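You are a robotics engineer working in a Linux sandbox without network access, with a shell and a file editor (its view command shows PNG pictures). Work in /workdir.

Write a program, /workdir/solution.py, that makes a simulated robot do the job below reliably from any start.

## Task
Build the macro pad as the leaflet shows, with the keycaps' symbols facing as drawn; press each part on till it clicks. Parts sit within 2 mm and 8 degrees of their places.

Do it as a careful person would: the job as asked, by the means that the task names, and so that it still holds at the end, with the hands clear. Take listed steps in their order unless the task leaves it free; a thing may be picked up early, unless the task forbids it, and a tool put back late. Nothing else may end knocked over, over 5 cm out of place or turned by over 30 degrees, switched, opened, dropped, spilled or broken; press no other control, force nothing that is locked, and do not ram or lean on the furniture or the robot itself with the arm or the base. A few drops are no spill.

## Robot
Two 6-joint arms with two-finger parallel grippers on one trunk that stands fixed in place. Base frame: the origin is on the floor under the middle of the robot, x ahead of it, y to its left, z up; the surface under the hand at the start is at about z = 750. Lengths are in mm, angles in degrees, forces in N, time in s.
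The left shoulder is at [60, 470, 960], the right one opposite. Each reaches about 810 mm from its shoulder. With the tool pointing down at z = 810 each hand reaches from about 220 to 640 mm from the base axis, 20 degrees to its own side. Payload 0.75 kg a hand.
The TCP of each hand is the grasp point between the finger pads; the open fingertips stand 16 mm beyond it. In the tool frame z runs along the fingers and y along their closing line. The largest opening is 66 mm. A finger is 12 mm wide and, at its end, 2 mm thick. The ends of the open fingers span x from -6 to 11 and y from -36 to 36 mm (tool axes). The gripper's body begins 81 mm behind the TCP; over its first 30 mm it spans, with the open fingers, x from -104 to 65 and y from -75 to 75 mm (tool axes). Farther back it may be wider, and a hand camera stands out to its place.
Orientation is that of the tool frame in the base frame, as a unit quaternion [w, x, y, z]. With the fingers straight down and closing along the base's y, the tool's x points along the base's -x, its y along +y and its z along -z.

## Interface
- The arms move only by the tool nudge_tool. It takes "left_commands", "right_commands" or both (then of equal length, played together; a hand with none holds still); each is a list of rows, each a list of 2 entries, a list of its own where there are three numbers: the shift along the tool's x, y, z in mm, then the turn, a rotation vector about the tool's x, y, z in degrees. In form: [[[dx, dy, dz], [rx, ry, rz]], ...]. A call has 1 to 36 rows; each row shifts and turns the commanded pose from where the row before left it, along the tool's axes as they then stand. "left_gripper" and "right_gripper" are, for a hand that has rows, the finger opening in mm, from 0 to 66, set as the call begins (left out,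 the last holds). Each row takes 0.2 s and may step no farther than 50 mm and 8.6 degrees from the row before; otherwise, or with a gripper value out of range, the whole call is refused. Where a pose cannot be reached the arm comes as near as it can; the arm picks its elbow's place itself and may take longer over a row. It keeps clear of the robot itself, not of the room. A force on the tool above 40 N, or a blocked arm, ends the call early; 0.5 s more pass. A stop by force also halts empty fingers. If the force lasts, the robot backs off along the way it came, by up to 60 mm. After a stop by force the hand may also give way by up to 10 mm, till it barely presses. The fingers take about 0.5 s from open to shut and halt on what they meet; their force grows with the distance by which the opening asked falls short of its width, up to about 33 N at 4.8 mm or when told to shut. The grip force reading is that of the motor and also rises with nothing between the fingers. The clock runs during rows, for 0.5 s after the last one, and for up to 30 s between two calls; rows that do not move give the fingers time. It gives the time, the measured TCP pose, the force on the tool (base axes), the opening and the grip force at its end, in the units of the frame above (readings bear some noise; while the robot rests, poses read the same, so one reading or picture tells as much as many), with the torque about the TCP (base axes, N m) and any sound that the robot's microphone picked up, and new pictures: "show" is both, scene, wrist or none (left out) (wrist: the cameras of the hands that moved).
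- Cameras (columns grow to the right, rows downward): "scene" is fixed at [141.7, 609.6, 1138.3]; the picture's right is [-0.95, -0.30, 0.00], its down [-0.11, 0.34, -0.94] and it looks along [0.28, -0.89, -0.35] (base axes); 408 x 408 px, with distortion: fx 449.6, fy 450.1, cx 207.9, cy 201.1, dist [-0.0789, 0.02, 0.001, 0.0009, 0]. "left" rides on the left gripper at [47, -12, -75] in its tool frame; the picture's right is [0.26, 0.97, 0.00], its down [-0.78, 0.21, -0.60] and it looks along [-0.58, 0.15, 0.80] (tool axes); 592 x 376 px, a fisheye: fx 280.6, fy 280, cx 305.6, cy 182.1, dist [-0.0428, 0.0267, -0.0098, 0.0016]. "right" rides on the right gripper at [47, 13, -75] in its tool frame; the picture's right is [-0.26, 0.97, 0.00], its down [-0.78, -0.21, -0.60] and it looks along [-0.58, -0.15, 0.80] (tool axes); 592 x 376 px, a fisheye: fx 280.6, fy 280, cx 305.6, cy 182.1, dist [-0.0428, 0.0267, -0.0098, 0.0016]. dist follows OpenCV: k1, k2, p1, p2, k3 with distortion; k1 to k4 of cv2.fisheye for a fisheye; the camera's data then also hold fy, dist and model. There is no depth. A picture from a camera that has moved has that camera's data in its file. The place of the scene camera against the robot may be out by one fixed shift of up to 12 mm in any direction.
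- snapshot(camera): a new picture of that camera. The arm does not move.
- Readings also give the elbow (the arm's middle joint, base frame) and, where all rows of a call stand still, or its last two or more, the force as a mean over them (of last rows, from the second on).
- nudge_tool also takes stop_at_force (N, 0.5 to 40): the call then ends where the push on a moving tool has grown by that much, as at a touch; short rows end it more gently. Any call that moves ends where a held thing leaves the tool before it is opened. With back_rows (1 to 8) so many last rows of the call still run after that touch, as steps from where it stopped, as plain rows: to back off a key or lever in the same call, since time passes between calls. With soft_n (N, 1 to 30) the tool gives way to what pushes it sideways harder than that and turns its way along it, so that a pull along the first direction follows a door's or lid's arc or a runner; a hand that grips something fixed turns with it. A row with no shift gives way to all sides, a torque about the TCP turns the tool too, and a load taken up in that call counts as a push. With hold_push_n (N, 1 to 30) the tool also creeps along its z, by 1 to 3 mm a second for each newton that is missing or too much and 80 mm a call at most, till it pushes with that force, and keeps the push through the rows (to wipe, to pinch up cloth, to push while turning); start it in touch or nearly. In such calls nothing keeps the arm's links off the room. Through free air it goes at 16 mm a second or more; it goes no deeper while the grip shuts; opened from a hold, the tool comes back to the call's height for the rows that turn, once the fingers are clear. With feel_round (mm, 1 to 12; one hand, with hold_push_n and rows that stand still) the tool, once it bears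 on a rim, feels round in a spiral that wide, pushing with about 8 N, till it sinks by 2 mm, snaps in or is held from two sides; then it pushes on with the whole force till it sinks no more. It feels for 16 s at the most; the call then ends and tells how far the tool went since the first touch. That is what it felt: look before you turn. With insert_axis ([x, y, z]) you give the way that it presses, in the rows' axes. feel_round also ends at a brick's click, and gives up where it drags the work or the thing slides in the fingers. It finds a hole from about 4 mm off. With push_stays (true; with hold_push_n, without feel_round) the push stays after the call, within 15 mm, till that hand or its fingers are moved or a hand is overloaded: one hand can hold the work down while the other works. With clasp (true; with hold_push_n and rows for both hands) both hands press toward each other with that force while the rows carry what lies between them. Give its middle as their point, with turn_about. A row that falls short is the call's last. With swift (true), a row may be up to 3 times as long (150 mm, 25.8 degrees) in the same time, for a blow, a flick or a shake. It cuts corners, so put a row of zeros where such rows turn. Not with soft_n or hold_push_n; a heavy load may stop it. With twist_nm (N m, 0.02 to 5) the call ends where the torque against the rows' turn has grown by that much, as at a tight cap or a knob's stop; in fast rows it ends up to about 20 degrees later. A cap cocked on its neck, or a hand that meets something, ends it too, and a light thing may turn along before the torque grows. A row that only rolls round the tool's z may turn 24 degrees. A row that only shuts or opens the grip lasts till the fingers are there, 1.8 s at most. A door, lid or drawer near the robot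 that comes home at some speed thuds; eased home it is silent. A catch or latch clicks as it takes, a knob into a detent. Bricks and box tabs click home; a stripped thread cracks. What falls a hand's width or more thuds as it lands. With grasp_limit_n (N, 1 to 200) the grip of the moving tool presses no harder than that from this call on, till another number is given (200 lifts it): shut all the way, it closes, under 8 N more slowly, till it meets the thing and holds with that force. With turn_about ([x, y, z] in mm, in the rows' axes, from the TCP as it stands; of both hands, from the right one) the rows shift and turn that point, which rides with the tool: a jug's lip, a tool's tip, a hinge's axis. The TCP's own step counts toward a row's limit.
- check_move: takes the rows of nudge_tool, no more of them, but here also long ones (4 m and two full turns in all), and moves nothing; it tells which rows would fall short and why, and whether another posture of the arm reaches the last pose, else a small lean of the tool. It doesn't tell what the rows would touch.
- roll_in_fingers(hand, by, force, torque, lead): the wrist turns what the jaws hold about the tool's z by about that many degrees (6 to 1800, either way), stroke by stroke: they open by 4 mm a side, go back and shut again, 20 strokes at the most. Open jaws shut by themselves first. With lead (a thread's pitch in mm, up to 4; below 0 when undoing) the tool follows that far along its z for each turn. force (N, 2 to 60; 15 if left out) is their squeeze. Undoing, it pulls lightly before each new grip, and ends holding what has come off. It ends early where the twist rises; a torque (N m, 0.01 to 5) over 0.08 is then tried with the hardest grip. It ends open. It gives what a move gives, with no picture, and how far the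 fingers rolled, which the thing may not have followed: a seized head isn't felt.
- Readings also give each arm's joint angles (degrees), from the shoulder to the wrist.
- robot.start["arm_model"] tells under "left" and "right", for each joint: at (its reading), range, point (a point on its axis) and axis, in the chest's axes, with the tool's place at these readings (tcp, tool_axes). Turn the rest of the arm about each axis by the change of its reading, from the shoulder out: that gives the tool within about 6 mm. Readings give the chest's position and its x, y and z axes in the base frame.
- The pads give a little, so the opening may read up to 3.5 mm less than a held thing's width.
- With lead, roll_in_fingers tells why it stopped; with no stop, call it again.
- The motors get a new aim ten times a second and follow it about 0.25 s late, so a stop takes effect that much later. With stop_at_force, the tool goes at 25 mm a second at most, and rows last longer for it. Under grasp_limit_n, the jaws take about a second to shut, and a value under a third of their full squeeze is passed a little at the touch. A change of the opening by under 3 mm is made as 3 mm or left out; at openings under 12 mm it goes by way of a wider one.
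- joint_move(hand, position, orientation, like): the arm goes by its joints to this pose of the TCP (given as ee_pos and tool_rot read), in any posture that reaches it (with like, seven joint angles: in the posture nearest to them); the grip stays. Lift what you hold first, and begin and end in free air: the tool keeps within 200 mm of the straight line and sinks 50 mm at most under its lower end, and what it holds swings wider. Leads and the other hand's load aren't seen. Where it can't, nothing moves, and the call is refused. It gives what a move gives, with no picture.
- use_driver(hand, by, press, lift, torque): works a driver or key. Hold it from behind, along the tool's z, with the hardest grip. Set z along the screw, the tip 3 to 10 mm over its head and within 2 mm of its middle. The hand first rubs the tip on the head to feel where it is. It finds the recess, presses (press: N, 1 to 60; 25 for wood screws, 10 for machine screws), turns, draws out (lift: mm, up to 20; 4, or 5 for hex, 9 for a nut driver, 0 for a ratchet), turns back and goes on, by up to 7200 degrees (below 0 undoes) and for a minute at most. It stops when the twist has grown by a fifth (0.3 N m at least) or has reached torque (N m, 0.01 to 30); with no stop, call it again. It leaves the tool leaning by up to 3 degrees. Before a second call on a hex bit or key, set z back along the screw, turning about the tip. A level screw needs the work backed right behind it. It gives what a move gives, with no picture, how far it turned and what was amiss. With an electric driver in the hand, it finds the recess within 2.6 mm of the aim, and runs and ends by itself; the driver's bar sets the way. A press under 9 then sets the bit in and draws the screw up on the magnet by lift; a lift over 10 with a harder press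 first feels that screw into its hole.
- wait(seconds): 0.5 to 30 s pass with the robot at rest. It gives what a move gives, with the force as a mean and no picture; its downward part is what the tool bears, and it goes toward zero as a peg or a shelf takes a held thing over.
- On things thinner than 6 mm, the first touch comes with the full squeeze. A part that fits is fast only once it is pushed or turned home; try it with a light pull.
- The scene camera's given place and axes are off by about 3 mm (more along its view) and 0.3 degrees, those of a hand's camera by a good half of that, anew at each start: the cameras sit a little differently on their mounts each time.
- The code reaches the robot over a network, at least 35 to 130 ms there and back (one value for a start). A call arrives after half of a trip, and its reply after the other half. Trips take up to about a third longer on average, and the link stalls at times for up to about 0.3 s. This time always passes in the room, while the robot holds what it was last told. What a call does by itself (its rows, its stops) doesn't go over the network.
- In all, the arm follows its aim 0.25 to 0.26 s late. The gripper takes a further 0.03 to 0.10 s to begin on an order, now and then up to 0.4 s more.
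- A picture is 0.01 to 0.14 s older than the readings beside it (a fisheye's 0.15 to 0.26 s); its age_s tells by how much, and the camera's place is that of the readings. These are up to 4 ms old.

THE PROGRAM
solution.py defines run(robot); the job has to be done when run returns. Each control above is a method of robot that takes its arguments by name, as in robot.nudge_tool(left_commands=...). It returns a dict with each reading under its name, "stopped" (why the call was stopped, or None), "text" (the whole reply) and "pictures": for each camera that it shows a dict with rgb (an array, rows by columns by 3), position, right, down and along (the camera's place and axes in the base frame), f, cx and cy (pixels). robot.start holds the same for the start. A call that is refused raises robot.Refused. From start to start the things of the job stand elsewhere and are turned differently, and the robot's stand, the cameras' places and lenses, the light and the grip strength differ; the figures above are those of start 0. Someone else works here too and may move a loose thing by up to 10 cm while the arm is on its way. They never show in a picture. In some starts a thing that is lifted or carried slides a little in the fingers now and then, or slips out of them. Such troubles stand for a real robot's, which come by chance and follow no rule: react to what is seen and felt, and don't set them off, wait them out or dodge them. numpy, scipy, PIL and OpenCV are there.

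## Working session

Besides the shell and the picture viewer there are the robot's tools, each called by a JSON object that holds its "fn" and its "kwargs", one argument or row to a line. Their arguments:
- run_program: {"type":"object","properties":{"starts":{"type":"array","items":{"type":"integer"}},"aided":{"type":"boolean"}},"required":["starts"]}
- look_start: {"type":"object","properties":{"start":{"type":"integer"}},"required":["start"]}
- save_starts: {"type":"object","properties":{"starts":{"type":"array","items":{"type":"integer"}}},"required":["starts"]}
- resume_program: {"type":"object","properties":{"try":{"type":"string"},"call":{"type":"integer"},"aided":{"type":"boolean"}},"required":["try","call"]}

Start 0 reads:
clock: 0.0
left_ee_pos: [342.0, 84.0, 970.7]
left_tool_rot: [-0.005, 0.002, 1.0, 0.007]
left_contact_force: [-0.9, 0.2, 0.6]
left_wrist_torque: [-0.01, 0.0, -0.01]
left_opening: 65.9
left_finger_force: 0.1
left_joint angles: [53.8, 25.6, 0.0, 70.9, 0.1, 84.5, 53.6]
left_elbow: [168.2, 322.2, 1204.9]
right_ee_pos: [319.0, -150.7, 1018.9]
right_tool_rot: [-0.004, -0.002, 1.0, -0.006]
right_contact_force: [-0.5, 0.6, 0.3]
right_wrist_torque: [0.0, -0.01, 0.03]
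right_opening: 65.9
right_finger_force: 0.1
right_joint angles: [51.0, 10.9, 0.0, 83.8, 0.0, 86.2, 50.7]
right_elbow: [132.9, -380.0, 1243.0]
chest position: [-0.1, 0.1, 960.0]
chest axes: [[1.0, -0.0002, 0.0], [0.0002, 1.0, 0.0], [0.0, 0.0, 1.0]]
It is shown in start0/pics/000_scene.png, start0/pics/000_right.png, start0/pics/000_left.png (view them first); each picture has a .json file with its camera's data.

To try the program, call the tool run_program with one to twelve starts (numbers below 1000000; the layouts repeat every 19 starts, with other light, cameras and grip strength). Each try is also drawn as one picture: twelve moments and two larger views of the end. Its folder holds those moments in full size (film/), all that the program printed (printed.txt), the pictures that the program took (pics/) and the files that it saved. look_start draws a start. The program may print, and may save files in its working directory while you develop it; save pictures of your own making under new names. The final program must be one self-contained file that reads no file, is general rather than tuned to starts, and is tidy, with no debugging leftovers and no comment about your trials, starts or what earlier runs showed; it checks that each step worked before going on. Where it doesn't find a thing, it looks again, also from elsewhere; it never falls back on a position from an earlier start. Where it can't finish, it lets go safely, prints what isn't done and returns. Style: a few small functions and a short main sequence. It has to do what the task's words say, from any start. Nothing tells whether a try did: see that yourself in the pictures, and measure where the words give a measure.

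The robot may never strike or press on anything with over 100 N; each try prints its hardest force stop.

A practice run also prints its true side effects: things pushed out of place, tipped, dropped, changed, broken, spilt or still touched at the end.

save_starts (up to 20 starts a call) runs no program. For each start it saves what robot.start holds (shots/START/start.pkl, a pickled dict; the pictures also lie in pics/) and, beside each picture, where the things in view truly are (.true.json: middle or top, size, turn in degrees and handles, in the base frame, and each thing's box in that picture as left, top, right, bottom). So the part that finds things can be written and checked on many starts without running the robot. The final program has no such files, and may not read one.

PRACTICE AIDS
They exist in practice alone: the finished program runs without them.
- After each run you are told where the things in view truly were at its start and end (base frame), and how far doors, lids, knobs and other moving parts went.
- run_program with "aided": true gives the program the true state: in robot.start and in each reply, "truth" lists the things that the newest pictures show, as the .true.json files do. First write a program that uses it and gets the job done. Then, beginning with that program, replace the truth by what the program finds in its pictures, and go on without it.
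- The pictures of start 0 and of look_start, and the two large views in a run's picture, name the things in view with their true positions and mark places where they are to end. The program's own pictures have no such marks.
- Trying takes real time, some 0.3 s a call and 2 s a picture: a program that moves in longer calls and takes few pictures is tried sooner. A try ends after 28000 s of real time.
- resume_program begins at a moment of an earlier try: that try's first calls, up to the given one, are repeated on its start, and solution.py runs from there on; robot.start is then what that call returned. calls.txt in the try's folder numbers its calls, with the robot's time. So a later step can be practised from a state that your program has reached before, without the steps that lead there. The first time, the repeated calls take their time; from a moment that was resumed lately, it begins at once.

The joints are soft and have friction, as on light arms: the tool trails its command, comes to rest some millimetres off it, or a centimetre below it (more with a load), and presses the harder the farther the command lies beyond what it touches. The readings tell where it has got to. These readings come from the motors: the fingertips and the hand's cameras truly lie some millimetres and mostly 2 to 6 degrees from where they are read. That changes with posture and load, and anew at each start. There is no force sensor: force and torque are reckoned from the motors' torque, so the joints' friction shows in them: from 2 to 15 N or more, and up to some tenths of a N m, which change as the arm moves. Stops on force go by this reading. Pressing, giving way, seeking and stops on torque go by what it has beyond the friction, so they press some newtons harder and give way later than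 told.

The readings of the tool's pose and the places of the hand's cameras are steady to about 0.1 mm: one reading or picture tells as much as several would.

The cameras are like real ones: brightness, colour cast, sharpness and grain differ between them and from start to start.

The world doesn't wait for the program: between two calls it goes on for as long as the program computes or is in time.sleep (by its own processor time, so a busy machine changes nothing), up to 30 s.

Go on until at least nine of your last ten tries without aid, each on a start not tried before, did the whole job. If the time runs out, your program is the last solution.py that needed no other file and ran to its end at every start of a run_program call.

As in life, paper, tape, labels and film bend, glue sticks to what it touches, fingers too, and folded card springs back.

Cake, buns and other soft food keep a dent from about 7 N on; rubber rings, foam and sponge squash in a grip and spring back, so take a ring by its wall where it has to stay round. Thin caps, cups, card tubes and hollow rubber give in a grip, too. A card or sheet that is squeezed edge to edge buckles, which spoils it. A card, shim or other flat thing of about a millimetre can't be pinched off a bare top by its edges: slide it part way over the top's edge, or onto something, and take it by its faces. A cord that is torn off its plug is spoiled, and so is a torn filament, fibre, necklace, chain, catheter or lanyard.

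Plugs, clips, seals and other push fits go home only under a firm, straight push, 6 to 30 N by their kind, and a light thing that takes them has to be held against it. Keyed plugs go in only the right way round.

```bash
cd /workdir; ls -laR . | head -50; cat start0/pics/*.json; nproc; python3 -c "import cv2, numpy, scipy; print(cv2.__version__, numpy.__version__, scipy.__version__)"
```

```text
.:
total 16
drwxr-xr-x  4 agent agent 4096 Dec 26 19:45 .
drwxr-xr-x 22 root  root  4096 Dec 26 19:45 ..
drwxr-xr-x  2 agent agent 4096 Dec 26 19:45 pics
drwxr-xr-x  3 agent agent 4096 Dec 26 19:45 start0

./pics:
total 8
drwxr-xr-x 2 agent agent 4096 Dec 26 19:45 .
drwxr-xr-x 4 agent agent 4096 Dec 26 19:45 ..

./start0:
total 12
drwxr-xr-x 3 agent agent 4096 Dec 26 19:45 .
drwxr-xr-x 4 agent agent 4096 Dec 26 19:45 ..
drwxr-xr-x 2 agent agent 4096 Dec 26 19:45 pics

./start0/pics:
total 916
drwxr-xr-x 2 agent agent   4096 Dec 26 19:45 .
drwxr-xr-x 3 agent agent   4096 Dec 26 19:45 ..
-rw-r--r-- 1 agent agent    270 Jan  1  1970 000_left.json
-rw-r--r-- 1 agent agent 322078 Jan  1  1970 000_left.png
-rw-r--r-- 1 agent agent    275 Jan  1  1970 000_right.json
-rw-r--r-- 1 agent agent 324191 Jan  1  1970 000_right.png
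-rw-r--r-- 1 agent agent    272 Jan  1  1970 000_scene.json
-rw-r--r-- 1 agent agent 265587 Jan  1  1970 000_scene.png
{"position": [295.0, 70.9, 1046.6], "right": [-0.251, 0.9678, 0.0165], "down": [0.7825, 0.1928, 0.592], "along": [0.5698, 0.1615, -0.8058], "f": 280.6, "cx": 305.6, "cy": 182.1, "fy": 280.0, "dist": [-0.0428, 0.0267, -0.0098, 0.0016], "model": "fisheye", "age_s": 0.213}{"position": [272.9, -137.0, 1094.6], "right": [0.2541, 0.967, -0.0141], "down": [0.7807, -0.1964, 0.5932], "along": [0.5709, -0.1618, -0.8049], "f": 280.6, "cx": 305.6, "cy": 182.1, "fy": 280.0, "dist": [-0.0428, 0.0267, -0.0098, 0.0016], "model": "fisheye", "age_s": 0.187}{"position": [141.7, 609.6, 1138.3], "right": [-0.9539, -0.3001, 0.0], "down": [-0.1059, 0.3365, -0.9357], "along": [0.2808, -0.8926, -0.3528], "f": 449.6, "cx": 207.9, "cy": 201.1, "fy": 450.1, "dist": [-0.0789, 0.02, 0.001, 0.0009, 0], "model": "radial", "age_s": 0.045}2
4.12.0 2.3.5 1.16.1
```

View /workdir/start0/pics/000_scene.png

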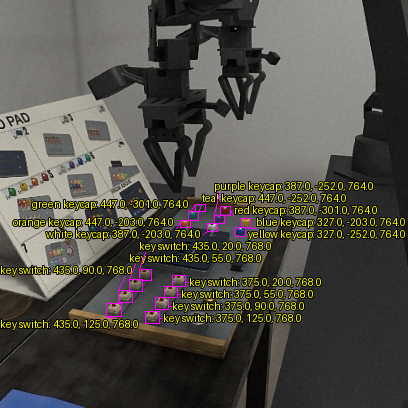

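View /workdir/start0/pics/000_right.png

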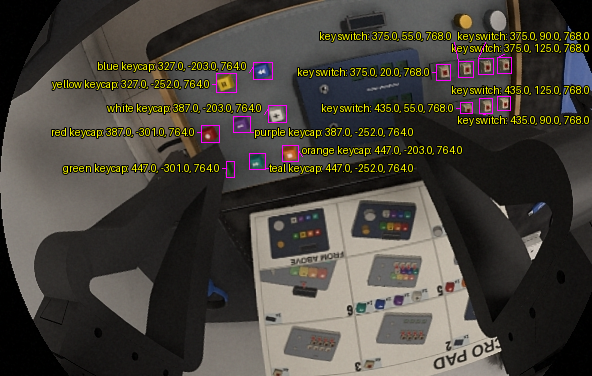

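View /workdir/start0/pics/000_left.png

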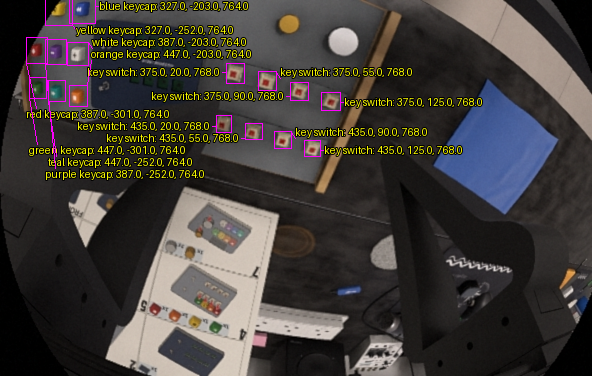

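{"fn": "save_starts", "kwargs": {
  "starts": [0,1,2,3,4,5,6,7,8,9,10,11,12,13,14,15,16,17,18]
}}

```text
shots/0: start.pkl, pics/000_scene.true.json, pics/000_right.true.json, pics/000_left.true.json
shots/1: start.pkl, pics/000_scene.true.json, pics/000_right.true.json, pics/000_left.true.json
shots/2: start.pkl, pics/000_scene.true.json, pics/000_right.true.json, pics/000_left.true.json
shots/3: start.pkl, pics/000_scene.true.json, pics/000_right.true.json, pics/000_left.true.json
shots/4: start.pkl, pics/000_scene.true.json, pics/000_right.true.json, pics/000_left.true.json
shots/5: start.pkl, pics/000_scene.true.json, pics/000_right.true.json, pics/000_left.true.json
shots/6: start.pkl, pics/000_scene.true.json, pics/000_right.true.json, pics/000_left.true.json
shots/7: start.pkl, pics/000_scene.true.json, pics/000_right.true.json, pics/000_left.true.json
shots/8: start.pkl, pics/000_scene.true.json, pics/000_right.true.json, pics/000_left.true.json
shots/9: start.pkl, pics/000_scene.true.json, pics/000_right.true.json, pics/000_left.true.json
shots/10: start.pkl, pics/000_scene.true.json, pics/000_right.true.json, pics/000_left.true.json
shots/11: start.pkl, pics/000_scene.true.json, pics/000_right.true.json, pics/000_left.true.json
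shots/12: start.pkl, pics/000_scene.true.json, pics/000_right.true.json, pics/000_left.true.json
shots/13: start.pkl, pics/000_scene.true.json, pics/000_right.true.json, pics/000_left.true.json
shots/14: start.pkl, pics/000_scene.true.json, pics/000_right.true.json, pics/000_left.true.json
shots/15: start.pkl, pics/000_scene.true.json, pics/000_right.true.json, pics/000_left.true.json
shots/16: start.pkl, pics/000_scene.true.json, pics/000_right.true.json, pics/000_left.true.json
shots/17: start.pkl, pics/000_scene.true.json, pics/000_right.true.json, pics/000_left.true.json
shots/18: start.pkl, pics/000_scene.true.json, pics/000_right.true.json, pics/000_left.true.json
```

{"fn": "look_start", "kwargs": {
  "start": 1
}}

```text
clock: 0.0
left_ee_pos: [390.4, 145.4, 971.1]
left_tool_rot: [-0.006, 0.003, 1.0, 0.006]
left_contact_force: [0.4, -0.1, -0.8]
left_wrist_torque: [0.0, 0.01, -0.02]
left_opening: 65.9
left_finger_force: 0.0
left_joint angles: [44.5, 22.5, 0.0, 75.9, 0.0, 82.6, 44.2]
left_elbow: [181.0, 350.9, 1213.9]
right_ee_pos: [389.5, -148.0, 971.6]
right_tool_rot: [-0.004, -0.002, 1.0, -0.005]
right_contact_force: [-0.3, -0.1, 1.3]
right_wrist_torque: [0.01, 0.01, 0.0]
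right_opening: 65.9
right_finger_force: 0.1
right_joint angles: [44.4, 21.9, 0.0, 76.8, -0.1, 82.2, 44.1]
right_elbow: [178.9, -353.1, 1216.0]
chest position: [-0.2, 0.1, 959.8]
chest axes: [[1.0, -0.0002, 0.0], [0.0002, 1.0, 0.0], [0.0, 0.0, 1.0]]
pictures: runs/002_start1/pics/000_scene.png, runs/002_start1/pics/000_right.png, runs/002_start1/pics/000_left.png
```

```bash
cd /workdir; ls -R shots/0 runs; cat shots/0/pics/000_scene.true.json; echo; cat shots/0/pics/000_right.true.json; python3 -c "
import pickle
d=pickle.load(open('shots/0/start.pkl','rb'))
for k,v in d.items():
    if k=='pictures':
        for c,p in v.items(): print(c,{a:(b if a!='rgb' else b.shape) for a,b in p.items()})
    else: print(k,v)
"
```

```text
runs:
002_start1

runs/002_start1:
pics

runs/002_start1/pics:
000_left.json
000_left.png
000_right.json
000_right.png
000_scene.json
000_scene.png

shots/0:
pics
start.pkl

shots/0/pics:
000_left.json
000_left.png
000_left.true.json
000_right.json
000_right.png
000_right.true.json
000_scene.json
000_scene.png
000_scene.true.json
{"time_s": 0.0, "things": [{"name": "key switch", "centre": [435.0, 125.0, 768.0], "size": [16.0, 16.0, 18.0], "yaw": -90.0, "tilt": 0, "foot_top_z": [759.0, 777.0], "box": [106, 303, 121, 316]}, {"name": "key switch", "centre": [435.0, 90.0, 768.0], "size": [16.0, 16.0, 18.0], "yaw": -90.0, "tilt": 0, "foot_top_z": [759.0, 777.0], "box": [118, 290, 132, 302]}, {"name": "key switch", "centre": [435.0, 55.0, 768.0], "size": [16.0, 16.0, 18.0], "yaw": -90.0, "tilt": 0, "foot_top_z": [759.0, 777.0], "box": [129, 279, 142, 291]}, {"name": "key switch", "centre": [435.0, 20.0, 768.0], "size": [16.0, 16.0, 18.0], "yaw": -90.0, "tilt": 0, "foot_top_z": [759.0, 777.0], "box": [139, 269, 151, 280]}, {"name": "key switch", "centre":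 [375.0, 125.0, 768.0], "size": [16.0, 16.0, 18.0], "yaw": -90.0, "tilt": 0, "foot_top_z": [759.0, 777.0], "box": [145, 311, 159, 323]}, {"name": "key switch", "centre": [375.0, 90.0, 768.0], "size": [16.0, 16.0, 18.0], "yaw": -90.0, "tilt": 0, "foot_top_z": [759.0, 777.0], "box": [155, 297, 168, 309]}, {"name": "key switch", "centre": [375.0, 55.0, 768.0], "size": [16.0, 16.0, 18.0], "yaw": -90.0, "tilt": 0, "foot_top_z": [759.0, 777.0], "box": [164, 286, 177, 297]}, {"name": "key switch", "centre": [375.0, 20.0, 768.0], "size": [16.0, 16.0, 18.0], "yaw": -90.0, "tilt": 0, "foot_top_z": [759.0, 777.0], "box": [172, 275, 185, 286]}, {"name": "red keycap", "centre": [387.0, -301.0, 764.0], "size": [18.0, 18.0, 12.0], "yaw": -90.0, "tilt": 0, "foot_top_z": [758.0, 769.0], "box": [220, 206, 230, 215]}, {"name": "orange keycap", "centre": [447.0, -203.0, 764.0], "size": [18.0, 18.0, 12.0], "yaw": -90.0, "tilt": 0, "foot_top_z": [758.0, 769.0], "box": [180, 220, 190, 227]}, {"name": "yellow keycap", "centre": [327.0, -252.0, 764.0], "size": [18.0, 18.0, 12.0], "yaw": -90.0, "tilt": 0, "foot_top_z": [758.0, 769.0], "box": [241, 218, 250, 227]}, {"name": "green keycap", "centre": [447.0, -301.0, 764.0], "size": [18.0, 18.0, 12.0], "yaw": -90.0, "tilt": 0, "foot_top_z": [758.0, 769.0], "box": [195, 204, 205, 211]}, {"name": "teal keycap", "centre": [447.0, -252.0, 764.0], "size": [18.0, 18.0, 12.0], "yaw": -90.0, "tilt": 0, "foot_top_z": [758.0, 769.0], "box": [188, 211, 198, 220]}, {"name": "blue keycap", "centre": [327.0, -203.0, 764.0], "size": [18.0, 18.0, 12.0], "yaw": -90.0, "tilt": 0, "foot_top_z": [758.0, 769.0], "box": [235, 227, 245, 236]}, {"name": "purple keycap", "centre": [387.0, -252.0, 764.0], "size": [18.0, 18.0, 12.0], "yaw": -90.0, "tilt": 0, "foot_top_z": [758.0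, 769.0], "box": [214, 215, 224, 223]}, {"name": "white keycap", "centre": [387.0, -203.0, 764.0], "size": [18.0, 18.0, 12.0], "yaw": -90.0, "tilt": 0, "foot_top_z": [758.0, 769.0], "box": [207, 223, 217, 231]}]}
{"time_s": 0.0, "things": [{"name": "key switch", "centre": [435.0, 125.0, 768.0], "size": [16.0, 16.0, 18.0], "yaw": -90.0, "tilt": 0, "foot_top_z": [759.0, 777.0], "box": [497, 96, 510, 110]}, {"name": "key switch", "centre": [435.0, 90.0, 768.0], "size": [16.0, 16.0, 18.0], "yaw": -90.0, "tilt": 0, "foot_top_z": [759.0, 777.0], "box": [479, 98, 492, 113]}, {"name": "key switch", "centre": [435.0, 55.0, 768.0], "size": [16.0, 16.0, 18.0], "yaw": -90.0, "tilt": 0, "foot_top_z": [759.0, 777.0], "box": [460, 102, 472, 113]}, {"name": "key switch", "centre": [435.0, 20.0, 768.0], "size": [16.0, 16.0, 18.0], "yaw": -90.0, "tilt": 0, "foot_top_z": [759.0, 777.0]}, {"name": "key switch", "centre": [375.0, 125.0, 768.0], "size": [16.0, 16.0, 18.0], "yaw": -90.0, "tilt": 0, "foot_top_z": [759.0, 777.0], "box": [497, 57, 511, 73]}, {"name": "key switch", "centre": [375.0, 90.0, 768.0], "size": [16.0, 16.0, 18.0], "yaw": -90.0, "tilt": 0, "foot_top_z": [759.0, 777.0], "box": [478, 58, 493, 74]}, {"name": "key switch", "centre": [375.0, 55.0, 768.0], "size": [16.0, 16.0, 18.0], "yaw": -90.0, "tilt": 0, "foot_top_z": [759.0, 777.0], "box": [458, 61, 473, 77]}, {"name": "key switch", "centre": [375.0, 20.0, 768.0], "size": [16.0, 16.0, 18.0], "yaw": -90.0, "tilt": 0, "foot_top_z": [759.0, 777.0], "box": [436, 64, 450, 80]}, {"name": "red keycap", "centre": [387.0, -301.0, 764.0], "size": [18.0, 18.0, 12.0], "yaw": -90.0, "tilt": 0, "foot_top_z": [758.0, 769.0], "box": [201, 125, 219, 142]}, {"name": "orange keycap", "centre": [447.0, -203.0, 764.0], "size": [18.0, 18.0, 12.0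], "yaw": -90.0, "tilt": 0, "foot_top_z": [758.0, 769.0], "box": [282, 145, 298, 161]}, {"name": "yellow keycap", "centre": [327.0, -252.0, 764.0], "size": [18.0, 18.0, 12.0], "yaw": -90.0, "tilt": 0, "foot_top_z": [758.0, 769.0], "box": [216, 73, 236, 92]}, {"name": "green keycap", "centre": [447.0, -301.0, 764.0], "size": [18.0, 18.0, 12.0], "yaw": -90.0, "tilt": 0, "foot_top_z": [758.0, 769.0], "box": [226, 161, 234, 177]}, {"name": "teal keycap", "centre": [447.0, -252.0, 764.0], "size": [18.0, 18.0, 12.0], "yaw": -90.0, "tilt": 0, "foot_top_z": [758.0, 769.0], "box": [249, 153, 265, 169]}, {"name": "blue keycap", "centre": [327.0, -203.0, 764.0], "size": [18.0, 18.0, 12.0], "yaw": -90.0, "tilt": 0, "foot_top_z": [758.0, 769.0], "box": [253, 62, 272, 79]}, {"name": "purple keycap", "centre": [387.0, -252.0, 764.0], "size": [18.0, 18.0, 12.0], "yaw": -90.0, "tilt": 0, "foot_top_z": [758.0, 769.0], "box": [233, 116, 250, 132]}, {"name": "white keycap", "centre": [387.0, -203.0, 764.0], "size": [18.0, 18.0, 12.0], "yaw": -90.0, "tilt": 0, "foot_top_z": [758.0, 769.0], "box": [268, 105, 286, 122]}]}stopped None
text clock: 0.0
left_ee_pos: [342.0, 84.0, 970.7]
left_tool_rot: [-0.005, 0.002, 1.0, 0.007]
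left_contact_force: [-0.9, 0.2, 0.6]
left_wrist_torque: [-0.01, 0.0, -0.01]
left_opening: 65.9
left_finger_force: 0.1
left_joint angles: [53.8, 25.6, 0.0, 70.9, 0.1, 84.5, 53.6]
left_elbow: [168.2, 322.2, 1204.9]
right_ee_pos: [319.0, -150.7, 1018.9]
right_tool_rot: [-0.004, -0.002, 1.0, -0.006]
right_contact_force: [-0.5, 0.6, 0.3]
right_wrist_torque: [0.0, -0.01, 0.03]
right_opening: 65.9
right_finger_force: 0.1
right_joint angles: [51.0, 10.9, 0.0, 83.8, 0.0, 86.2, 50.7]
right_elbow: [132.9, -380.0, 1243.0]
chest position: [-0.1, 0.1, 960.0]
chest axes: [[1.0, -0.0002, 0.0], [0.0002, 1.0, 0.0], [0.0, 0.0, 1.0]]
clock 0.0
left_ee_pos [342.0, 84.0, 970.7]
left_tool_rot [-0.005, 0.002, 1.0, 0.007]
left_contact_force [-0.9, 0.2, 0.6]
left_wrist_torque [-0.01, 0.0, -0.01]
left_opening 65.9
left_finger_force 0.1
left_joint angles [53.8, 25.6, 0.0, 70.9, 0.1, 84.5, 53.6]
left_elbow [168.2, 322.2, 1204.9]
right_ee_pos [319.0, -150.7, 1018.9]
right_tool_rot [-0.004, -0.002, 1.0, -0.006]
right_contact_force [-0.5, 0.6, 0.3]
right_wrist_torque [0.0, -0.01, 0.03]
right_opening 65.9
right_finger_force 0.1
right_joint angles [51.0, 10.9, 0.0, 83.8, 0.0, 86.2, 50.7]
right_elbow [132.9, -380.0, 1243.0]
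chest position [-0.1, 0.1, 960.0]
chest axes [[1.0, -0.0002, 0.0], [0.0002, 1.0, 0.0], [0.0, 0.0, 1.0]]
scene {'position': array([ 141.7,  609.6, 1138.3]), 'right': array([-0.9539, -0.3001,  0.    ]), 'down': array([-0.1059,  0.3365, -0.9357]), 'along': array([ 0.2808, -0.8926, -0.3528]), 'f': 449.6, 'cx': 207.9, 'cy': 201.1, 'fy': 450.1, 'dist': array([-0.0789,  0.02  ,  0.001 ,  0.0009,  0.    ]), 'model': 'radial', 'age_s': 0.045, 'rgb': (408, 408, 3)}
right {'position': array([ 272.9, -137. , 1094.6]), 'right': array([ 0.2541,  0.967 , -0.0141]), 'down': array([ 0.7807, -0.1964,  0.5932]), 'along': array([ 0.5709, -0.1618, -0.8049]), 'f': 280.6, 'cx': 305.6, 'cy': 182.1, 'fy': 280.0, 'dist': array([-0.0428,  0.0267, -0.0098,  0.0016]), 'model': 'fisheye', 'age_s': 0.187, 'rgb': (376, 592, 3)}
left {'position': array([ 295. ,   70.9, 1046.6]), 'right': array([-0.251 ,  0.9678,  0.0165]), 'down': array([0.7825, 0.1928, 0.592 ]), 'along': array([ 0.5698,  0.1615, -0.8058]), 'f': 280.6, 'cx': 305.6, 'cy': 182.1, 'fy': 280.0, 'dist': array([-0.0428,  0.0267, -0.0098,  0.0016]), 'model': 'fisheye', 'age_s': 0.213, 'rgb': (376, 592, 3)}
arm_model {'left': {'at': [53.82, 25.64, 0.0, 70.94, 0.07, 84.47, 53.57], 'range': [[-175.0, 175.0], [-104.0, 70.0], [0.0, 0.0], [2.0, 178.0], [-175.0, 175.0], [-105.0, 126.0], [-175.0, 175.0]], 'point': [[60.0, 470.0, -48.1], [60.0, 470.0, 0.0], [60.0, 470.0, 0.0], [168.3, 321.9, 244.7], [285.6, 161.5, 221.8], [344.2, 81.3, 210.3], [343.0, 82.8, 105.6]], 'axis': [[0.0, 0.0, -1.0], [0.8072, 0.5903, 0.0], [0.0, 0.0, 0.0], [0.8072, 0.5903, 0.0], [-0.5864, 0.8019, 0.1145], [0.8071, 0.5904, -0.0012], [0.0118, -0.014, 0.9998]], 'slides': [False, False, False, False, False, False, False], 'tcp': [341.9, 84.1, 10.6], 'tool_axes': [[-0.9999, 0.0034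, 0.011], [0.0036, 0.9999, 0.014], [-0.011, 0.014, -0.9998]]}, 'right': {'at': [50.96, 10.92, 0.0, 83.78, -0.04, 86.23, 50.71], 'range': [[-175.0, 175.0], [-104.0, 70.0], [0.0, 0.0], [2.0, 178.0], [-175.0, 175.0], [-105.0, 126.0], [-175.0, 175.0]], 'point': [[60.0, -470.0, -48.0], [60.0, -470.0, 0.0], [60.0, -470.0, 0.0], [132.6, -380.5, 283.3], [258.2, -225.6, 266.9], [321.0, -148.2, 258.7], [319.9, -149.6, 154.0]], 'axis': [[0.0, 0.0, 1.0], [-0.7767, 0.6299, 0.0], [0.0, 0.0, 0.0], [-0.7767, 0.6299, 0.0], [0.6278, 0.7741, -0.0819], [-0.7767, 0.6299, -0.0006], [-0.0098, -0.013, -0.9999]], 'slides': [False, False, False, False, False, False, False], 'tcp': [319.1, -150.8, 59.0], 'tool_axes': [[-1.0, -0.0035, 0.009], [-0.0036, 0.9999, -0.013], [-0.009, -0.013, -0.9999]]}}
```

```bash
cd /workdir; mkdir -p v; cat > montage.py <<'E'
import cv2, numpy as np, pickle, sys
def load(s): return pickle.load(open(f'shots/{s}/start.pkl','rb'))
for cam in ['right','left','scene']:
    for k,grp in enumerate([range(0,9),range(9,19)]):
        ims=[]
        for s in grp:
            im=load(s)['pictures'][cam]['rgb'][:,:,::-1].copy() if 'pictures' in load(s) else load(s)[cam]['rgb'][:,:,::-1].copy()
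            if cam!='scene': im=im[::-1,::-1].copy()
            cv2.putText(im,str(s),(5,25),0,1,(0,255,0),2)
            ims.append(im)
        n=3 if cam!='scene' else 4
        while len(ims)%n: ims.append(ims[0]*0)
        cv2.imwrite(f'v/m_{cam}{k}.png',np.vstack([np.hstack(ims[i:i+n]) for i in range(0,len(ims),n)]))
E
python3 montage.py; python3 -c "
import json
for s in range(19):
    t=json.load(open(f'shots/{s}/pics/000_scene.true.json'))['things']
    print(s,[(x['name'][:4],*[int(a) for a in x['centre']],x['yaw']) for x in t])
"
```

```text
0 [('key ', 435, 125, 768, -90.0), ('key ', 435, 90, 768, -90.0), ('key ', 435, 55, 768, -90.0), ('key ', 435, 20, 768, -90.0), ('key ', 375, 125, 768, -90.0), ('key ', 375, 90, 768, -90.0), ('key ', 375, 55, 768, -90.0), ('key ', 375, 20, 768, -90.0), ('red ', 387, -301, 764, -90.0), ('oran', 447, -203, 764, -90.0), ('yell', 327, -252, 764, -90.0), ('gree', 447, -301, 764, -90.0), ('teal', 447, -252, 764, -90.0), ('blue', 327, -203, 764, -90.0), ('purp', 387, -252, 764, -90.0), ('whit', 387, -203, 764, -90.0)]
1 [('key ', 585, 175, 768, -90.0), ('key ', 585, 140, 768, -90.0), ('key ', 585, 105, 768, -90.0), ('key ', 585, 70, 768, -90.0), ('key ', 525, 175, 768, -90.0), ('key ', 525, 140, 768, -90.0), ('key ', 525, 105, 768, -90.0), ('key ', 525, 70, 768, -90.0), ('red ', 537, -251, 764, -90.0), ('oran', 597, -153, 764, -90.0), ('yell', 477, -202, 764, -90.0), ('gree', 597, -251, 764, -90.0), ('teal', 597, -202, 764, -90.0), ('blue', 477, -153, 764, -90.0), ('purp', 537, -202, 764, -90.0), ('whit', 537, -153, 764, -90.0)]
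2 [('key ', 535, 125, 768, -90.0), ('key ', 535, 90, 768, -90.0), ('key ', 535, 55, 768, -90.0), ('key ', 535, 20, 768, -90.0), ('key ', 475, 125, 768, -90.0), ('key ', 475, 90, 768, -90.0), ('key ', 475, 55, 768, -90.0), ('key ', 475, 20, 768, -90.0), ('red ', 487, -301, 764, -90.0), ('oran', 547, -203, 764, -90.0), ('yell', 427, -252, 764, -90.0), ('gree', 547, -301, 764, -90.0), ('teal', 547, -252, 764, -90.0), ('blue', 427, -203, 764, -90.0), ('purp', 487, -252, 764, -90.0), ('whit', 487, -203, 764, -90.0)]
3 [('key ', 485, 76, 768, -90.0), ('key ', 485, 41, 768, -90.0), ('key ', 485, 6, 768, -90.0), ('key ', 485, -29, 768, -90.0), ('key ', 425, 76, 768, -90.0), ('key ', 425, 41, 768, -90.0), ('key ', 425, 6, 768, -90.0), ('key ', 425, -29, 768, -90.0), ('red ', 437, -351, 764, -90.0), ('oran', 497, -253, 764, -90.0), ('yell', 377, -302, 764, -90.0), ('gree', 497, -351, 764, -90.0), ('teal', 497, -302, 764, -90.0), ('blue', 377, -253, 764, -90.0), ('purp', 437, -302, 764, -90.0), ('whit', 437, -253, 764, -90.0)]
4 [('key ', 535, 125, 768, -90.0), ('key ', 535, 90, 768, -90.0), ('key ', 535, 55, 768, -90.0), ('key ', 535, 20, 768, -90.0), ('key ', 475, 125, 768, -90.0), ('key ', 475, 90, 768, -90.0), ('key ', 475, 55, 768, -90.0), ('key ', 475, 20, 768, -90.0), ('red ', 487, -301, 764, -90.0), ('oran', 547, -203, 764, -90.0), ('yell', 427, -252, 764, -90.0), ('gree', 547, -301, 764, -90.0), ('teal', 547, -252, 764, -90.0), ('blue', 427, -203, 764, -90.0), ('purp', 487, -252, 764, -90.0), ('whit', 487, -203, 764, -90.0)]
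5 [('key ', 485, 125, 768, -90.0), ('key ', 485, 90, 768, -90.0), ('key ', 485, 55, 768, -90.0), ('key ', 485, 20, 768, -90.0), ('key ', 425, 125, 768, -90.0), ('key ', 425, 90, 768, -90.0), ('key ', 425, 55, 768, -90.0), ('key ', 425, 20, 768, -90.0), ('red ', 437, -301, 764, -90.0), ('oran', 497, -203, 764, -90.0), ('yell', 377, -252, 764, -90.0), ('gree', 497, -301, 764, -90.0), ('teal', 497, -252, 764, -90.0), ('blue', 377, -203, 764, -90.0), ('purp', 437, -252, 764, -90.0), ('whit', 437, -203, 764, -90.0)]
6 [('key ', 435, 76, 768, -90.0), ('key ', 435, 41, 768, -90.0), ('key ', 435, 6, 768, -90.0), ('key ', 435, -29, 768, -90.0), ('key ', 375, 76, 768, -90.0), ('key ', 375, 41, 768, -90.0), ('key ', 375, 6, 768, -90.0), ('key ', 375, -29, 768, -90.0), ('red ', 387, -351, 764, -90.0), ('oran', 447, -253, 764, -90.0), ('yell', 327, -302, 764, -90.0), ('gree', 447, -351, 764, -90.0), ('teal', 447, -302, 764, -90.0), ('blue', 327, -253, 764, -90.0), ('purp', 387, -302, 764, -90.0), ('whit', 387, -253, 764, -90.0)]
7 [('key ', 435, 226, 768, -90.0), ('key ', 435, 191, 768, -90.0), ('key ', 435, 156, 768, -90.0), ('key ', 435, 121, 768, -90.0), ('key ', 375, 226, 768, -90.0), ('key ', 375, 191, 768, -90.0), ('key ', 375, 156, 768, -90.0), ('key ', 375, 121, 768, -90.0), ('red ', 387, -201, 764, -90.0), ('oran', 447, -103, 764, -90.0), ('yell', 327, -152, 764, -90.0), ('gree', 447, -201, 764, -90.0), ('teal', 447, -152, 764, -90.0), ('blue', 327, -103, 764, -90.0), ('purp', 387, -152, 764, -90.0), ('whit', 387, -103, 764, -90.0)]
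8 [('key ', 435, 175, 768, -90.0), ('key ', 435, 140, 768, -90.0), ('key ', 435, 105, 768, -90.0), ('key ', 435, 70, 768, -90.0), ('key ', 375, 175, 768, -90.0), ('key ', 375, 140, 768, -90.0), ('key ', 375, 105, 768, -90.0), ('key ', 375, 70, 768, -90.0), ('red ', 387, -251, 764, -90.0), ('oran', 447, -153, 764, -90.0), ('yell', 327, -202, 764, -90.0), ('gree', 447, -251, 764, -90.0), ('teal', 447, -202, 764, -90.0), ('blue', 327, -153, 764, -90.0), ('purp', 387, -202, 764, -90.0), ('whit', 387, -153, 764, -90.0)]
9 [('key ', 485, 175, 768, -90.0), ('key ', 485, 140, 768, -90.0), ('key ', 485, 105, 768, -90.0), ('key ', 485, 70, 768, -90.0), ('key ', 425, 175, 768, -90.0), ('key ', 425, 140, 768, -90.0), ('key ', 425, 105, 768, -90.0), ('key ', 425, 70, 768, -90.0), ('red ', 437, -251, 764, -90.0), ('oran', 497, -153, 764, -90.0), ('yell', 377, -202, 764, -90.0), ('gree', 497, -251, 764, -90.0), ('teal', 497, -202, 764, -90.0), ('blue', 377, -153, 764, -90.0), ('purp', 437, -202, 764, -90.0), ('whit', 437, -153, 764, -90.0)]
10 [('key ', 585, 176, 768, -90.0), ('key ', 585, 141, 768, -90.0), ('key ', 585, 106, 768, -90.0), ('key ', 585, 71, 768, -90.0), ('key ', 525, 176, 768, -90.0), ('key ', 525, 141, 768, -90.0), ('key ', 525, 106, 768, -90.0), ('key ', 525, 71, 768, -90.0), ('red ', 537, -251, 764, -90.0), ('oran', 597, -153, 764, -90.0), ('yell', 477, -202, 764, -90.0), ('gree', 597, -251, 764, -90.0), ('teal', 597, -202, 764, -90.0), ('blue', 477, -153, 764, -90.0), ('purp', 537, -202, 764, -90.0), ('whit', 537, -153, 764, -90.0)]
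11 [('key ', 435, 125, 768, -90.0), ('key ', 435, 90, 768, -90.0), ('key ', 435, 55, 768, -90.0), ('key ', 435, 20, 768, -90.0), ('key ', 375, 125, 768, -90.0), ('key ', 375, 90, 768, -90.0), ('key ', 375, 55, 768, -90.0), ('key ', 375, 20, 768, -90.0), ('red ', 387, -301, 764, -90.0), ('oran', 447, -203, 764, -90.0), ('yell', 327, -252, 764, -90.0), ('gree', 447, -301, 764, -90.0), ('teal', 447, -252, 764, -90.0), ('blue', 327, -203, 764, -90.0), ('purp', 387, -252, 764, -90.0), ('whit', 387, -203, 764, -90.0)]
12 [('key ', 485, 225, 768, -90.0), ('key ', 485, 190, 768, -90.0), ('key ', 485, 155, 768, -90.0), ('key ', 485, 120, 768, -90.0), ('key ', 425, 225, 768, -90.0), ('key ', 425, 190, 768, -90.0), ('key ', 425, 155, 768, -90.0), ('key ', 425, 120, 768, -90.0), ('red ', 437, -201, 764, -90.0), ('oran', 497, -103, 764, -90.0), ('yell', 377, -152, 764, -90.0), ('gree', 497, -201, 764, -90.0), ('teal', 497, -152, 764, -90.0), ('blue', 377, -103, 764, -90.0), ('purp', 437, -152, 764, -90.0), ('whit', 437, -103, 764, -90.0)]
13 [('key ', 585, 125, 768, -90.0), ('key ', 585, 90, 768, -90.0), ('key ', 585, 55, 768, -90.0), ('key ', 585, 20, 768, -90.0), ('key ', 525, 125, 768, -90.0), ('key ', 525, 90, 768, -90.0), ('key ', 525, 55, 768, -90.0), ('key ', 525, 20, 768, -90.0), ('red ', 537, -301, 764, -90.0), ('oran', 597, -203, 764, -90.0), ('yell', 477, -252, 764, -90.0), ('gree', 597, -301, 764, -90.0), ('teal', 597, -252, 764, -90.0), ('blue', 477, -203, 764, -90.0), ('purp', 537, -252, 764, -90.0), ('whit', 537, -203, 764, -90.0)]
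14 [('key ', 435, 125, 768, -90.0), ('key ', 435, 90, 768, -90.0), ('key ', 435, 55, 768, -90.0), ('key ', 435, 20, 768, -90.0), ('key ', 375, 125, 768, -90.0), ('key ', 375, 90, 768, -90.0), ('key ', 375, 55, 768, -90.0), ('key ', 375, 20, 768, -90.0), ('red ', 387, -301, 764, -90.0), ('oran', 447, -203, 764, -90.0), ('yell', 327, -252, 764, -90.0), ('gree', 447, -301, 764, -90.0), ('teal', 447, -252, 764, -90.0), ('blue', 327, -203, 764, -90.0), ('purp', 387, -252, 764, -90.0), ('whit', 387, -203, 764, -90.0)]
15 [('key ', 535, 225, 768, -90.0), ('key ', 535, 190, 768, -90.0), ('key ', 535, 155, 768, -90.0), ('key ', 535, 120, 768, -90.0), ('key ', 475, 225, 768, -90.0), ('key ', 475, 190, 768, -90.0), ('key ', 475, 155, 768, -90.0), ('key ', 475, 120, 768, -90.0), ('red ', 487, -201, 764, -90.0), ('oran', 547, -103, 764, -90.0), ('yell', 427, -152, 764, -90.0), ('gree', 547, -201, 764, -90.0), ('teal', 547, -152, 764, -90.0), ('blue', 427, -103, 764, -90.0), ('purp', 487, -152, 764, -90.0), ('whit', 487, -103, 764, -90.0)]
16 [('key ', 435, 275, 768, -90.0), ('key ', 435, 240, 768, -90.0), ('key ', 435, 205, 768, -90.0), ('key ', 435, 170, 768, -90.0), ('key ', 375, 275, 768, -90.0), ('key ', 375, 240, 768, -90.0), ('key ', 375, 205, 768, -90.0), ('key ', 375, 170, 768, -90.0), ('red ', 387, -151, 764, -90.0), ('oran', 447, -53, 764, -90.0), ('yell', 327, -102, 764, -90.0), ('gree', 447, -151, 764, -90.0), ('teal', 447, -102, 764, -90.0), ('blue', 327, -53, 764, -90.0), ('purp', 387, -102, 764, -90.0), ('whit', 387, -53, 764, -90.0)]
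17 [('key ', 485, 175, 768, -90.0), ('key ', 485, 140, 768, -90.0), ('key ', 485, 105, 768, -90.0), ('key ', 485, 70, 768, -90.0), ('key ', 425, 175, 768, -90.0), ('key ', 425, 140, 768, -90.0), ('key ', 425, 105, 768, -90.0), ('key ', 425, 70, 768, -90.0), ('red ', 437, -251, 764, -90.0), ('oran', 497, -153, 764, -90.0), ('yell', 377, -202, 764, -90.0), ('gree', 497, -251, 764, -90.0), ('teal', 497, -202, 764, -90.0), ('blue', 377, -153, 764, -90.0), ('purp', 437, -202, 764, -90.0), ('whit', 437, -153, 764, -90.0)]
18 [('key ', 385, 175, 768, -90.0), ('key ', 385, 140, 768, -90.0), ('key ', 385, 105, 768, -90.0), ('key ', 385, 70, 768, -90.0), ('key ', 325, 175, 768, -90.0), ('key ', 325, 140, 768, -90.0), ('key ', 325, 105, 768, -90.0), ('key ', 325, 70, 768, -90.0), ('red ', 337, -251, 764, -90.0), ('oran', 397, -153, 764, -90.0), ('yell', 277, -202, 764, -90.0), ('gree', 397, -251, 764, -90.0), ('teal', 397, -202, 764, -90.0), ('blue', 277, -153, 764, -90.0), ('purp', 337, -202, 764, -90.0), ('whit', 337, -153, 764, -90.0)]
```

View /workdir/v/m_right0.png

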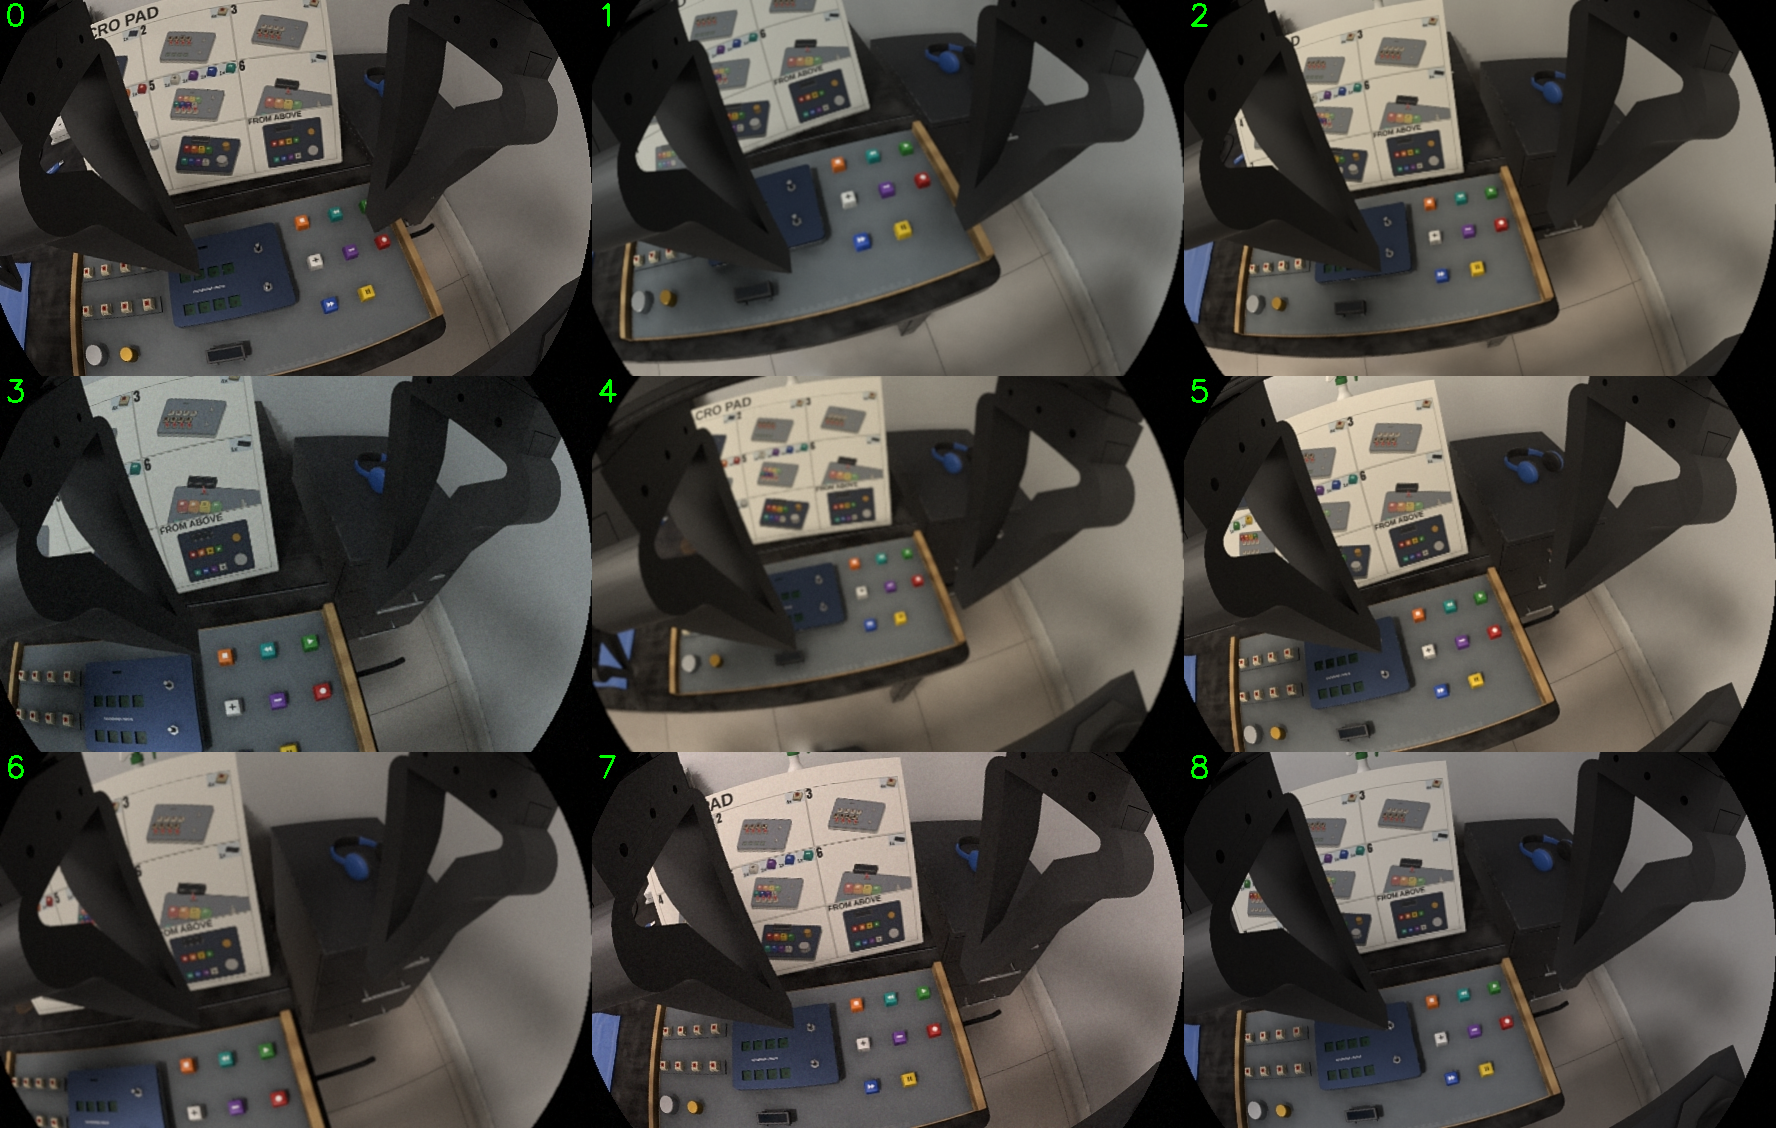

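View /workdir/v/m_scene0.png

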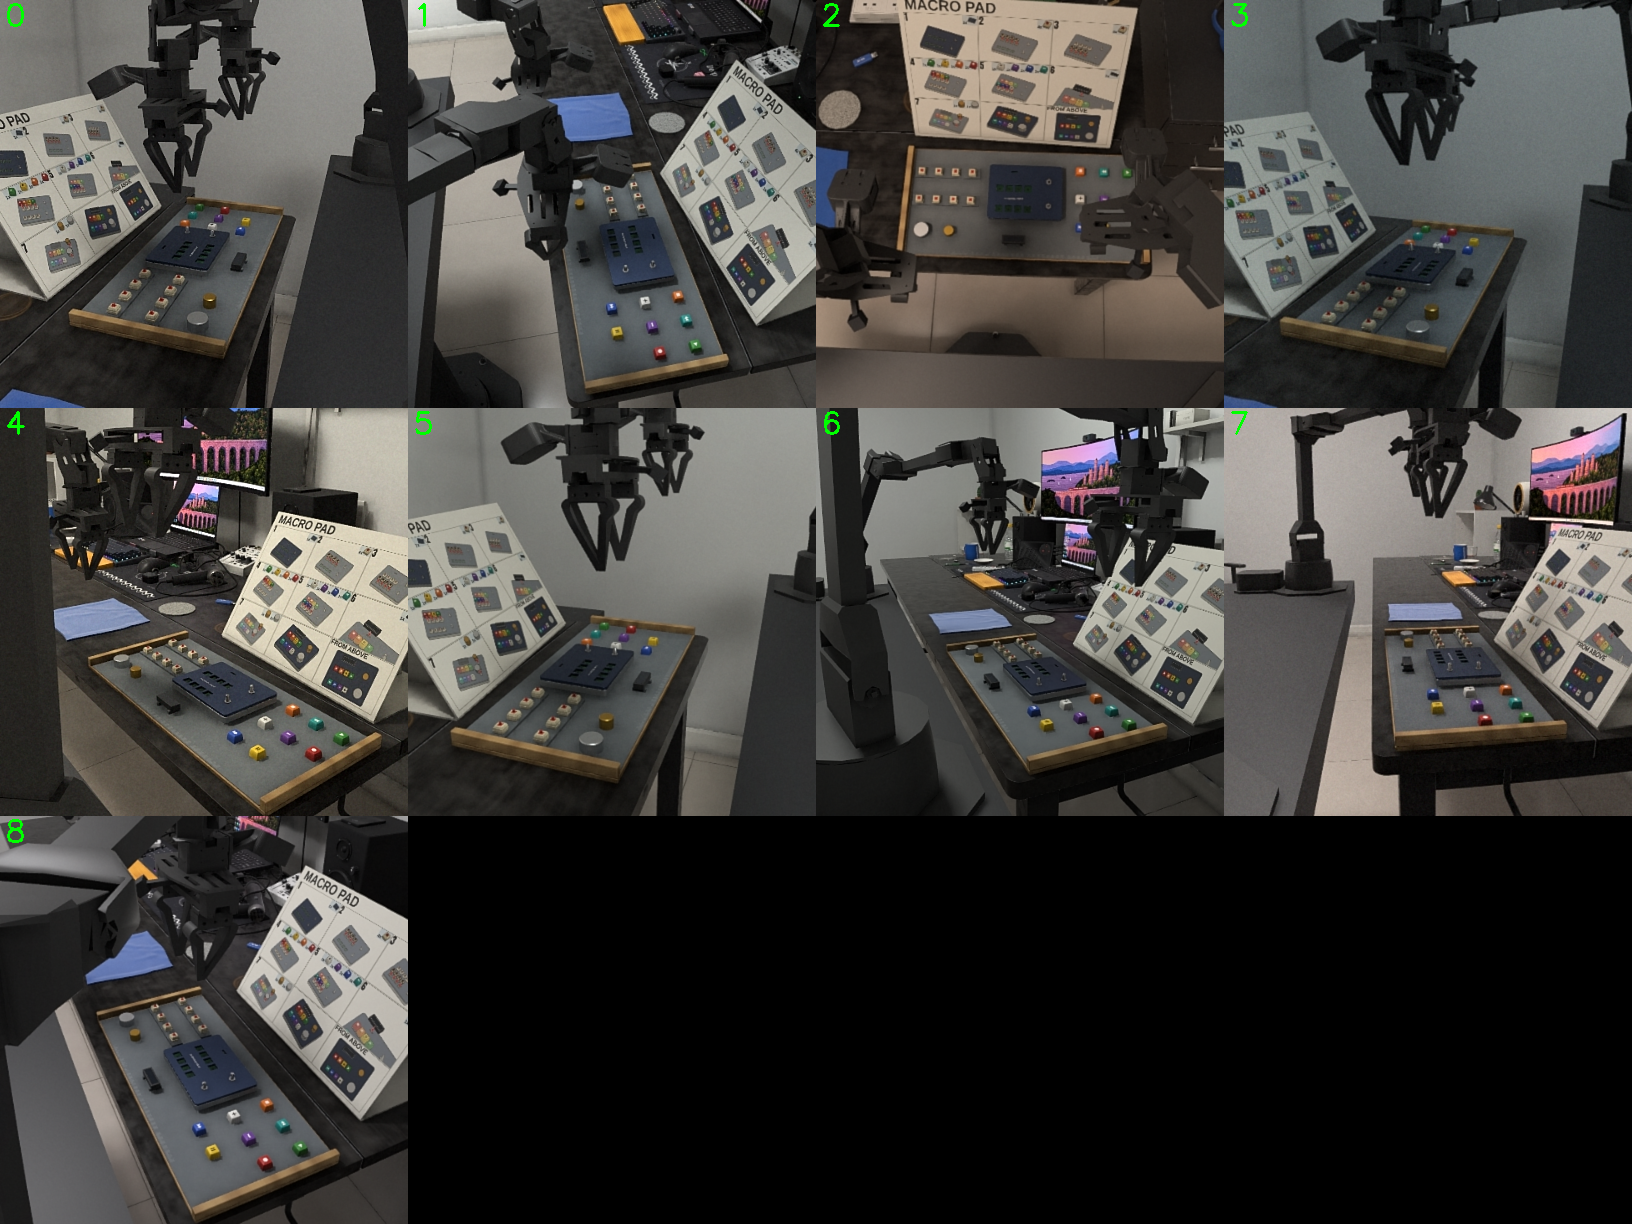

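```bash
cd /workdir; cat > solution.py <<'E'
import numpy as np, pickle
from scipy.spatial.transform import Rotation as Rot
def quat(q): return Rot.from_quat([q[1],q[2],q[3],q[0]]).as_matrix()
DOWN=np.array([[-1.,0,0],[0,1,0],[0,0,-1]])
class Arm:
    def __init__(s,robot,h):
        s.r=robot;s.h=h;s.last=robot.start
        s.p=np.array(s.last[h+'_ee_pos'],float);s.R=quat(s.last[h+'_tool_rot'])
    def go(s,p,R,show='wrist',grip=None,step=25,**k):
        p=np.array(p,float)
        rv=Rot.from_matrix(s.R.T@R).as_rotvec()
        n=int(max(1,np.ceil(np.linalg.norm(p-s.p)/step),np.ceil(np.degrees(np.linalg.norm(rv))/6)))
        rows=[];Rc=s.R
        for i in range(n):
            rows.append([list(Rc.T@(p-s.p)/n),list(np.degrees(rv)/n)])
            Rc=Rc@Rot.from_rotvec(rv/n).as_matrix()
        rows+=[[[0,0,0],[0,0,0]]]*2
        a={s.h+'_commands':rows}
        if grip is not None:a[s.h+'_gripper']=grip
        s.last=s.r.nudge_tool(show=show,**a,**k)
        s.p=p;s.R=R
        print('cmd',p,'\n',s.last['text'])
        return s.last
def ry(a): return Rot.from_euler('y',a,degrees=True).as_matrix()
def run(robot):
    r=Arm(robot,'right');l=Arm(robot,'left')
    l.go([300,250,970],DOWN,show='none')
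    for y in (-170,-60,50):
        for z in (900,830):
            r.go([470 if z==900 else 440,y,z+20],ry(-35)@DOWN)
    r.go([380,-80,900],DOWN)
    r.go([390,-80,830],DOWN)
    r.go([390,-130,820],DOWN)
    r.go([400,-250,820],DOWN)
    r.go([300,-60,810],DOWN)
    r.go([300,-250,950],DOWN,show='none')
    l.go([390,70,820],DOWN)
    l.go([300,100,810],DOWN)
E
```

```text
(no output)
```

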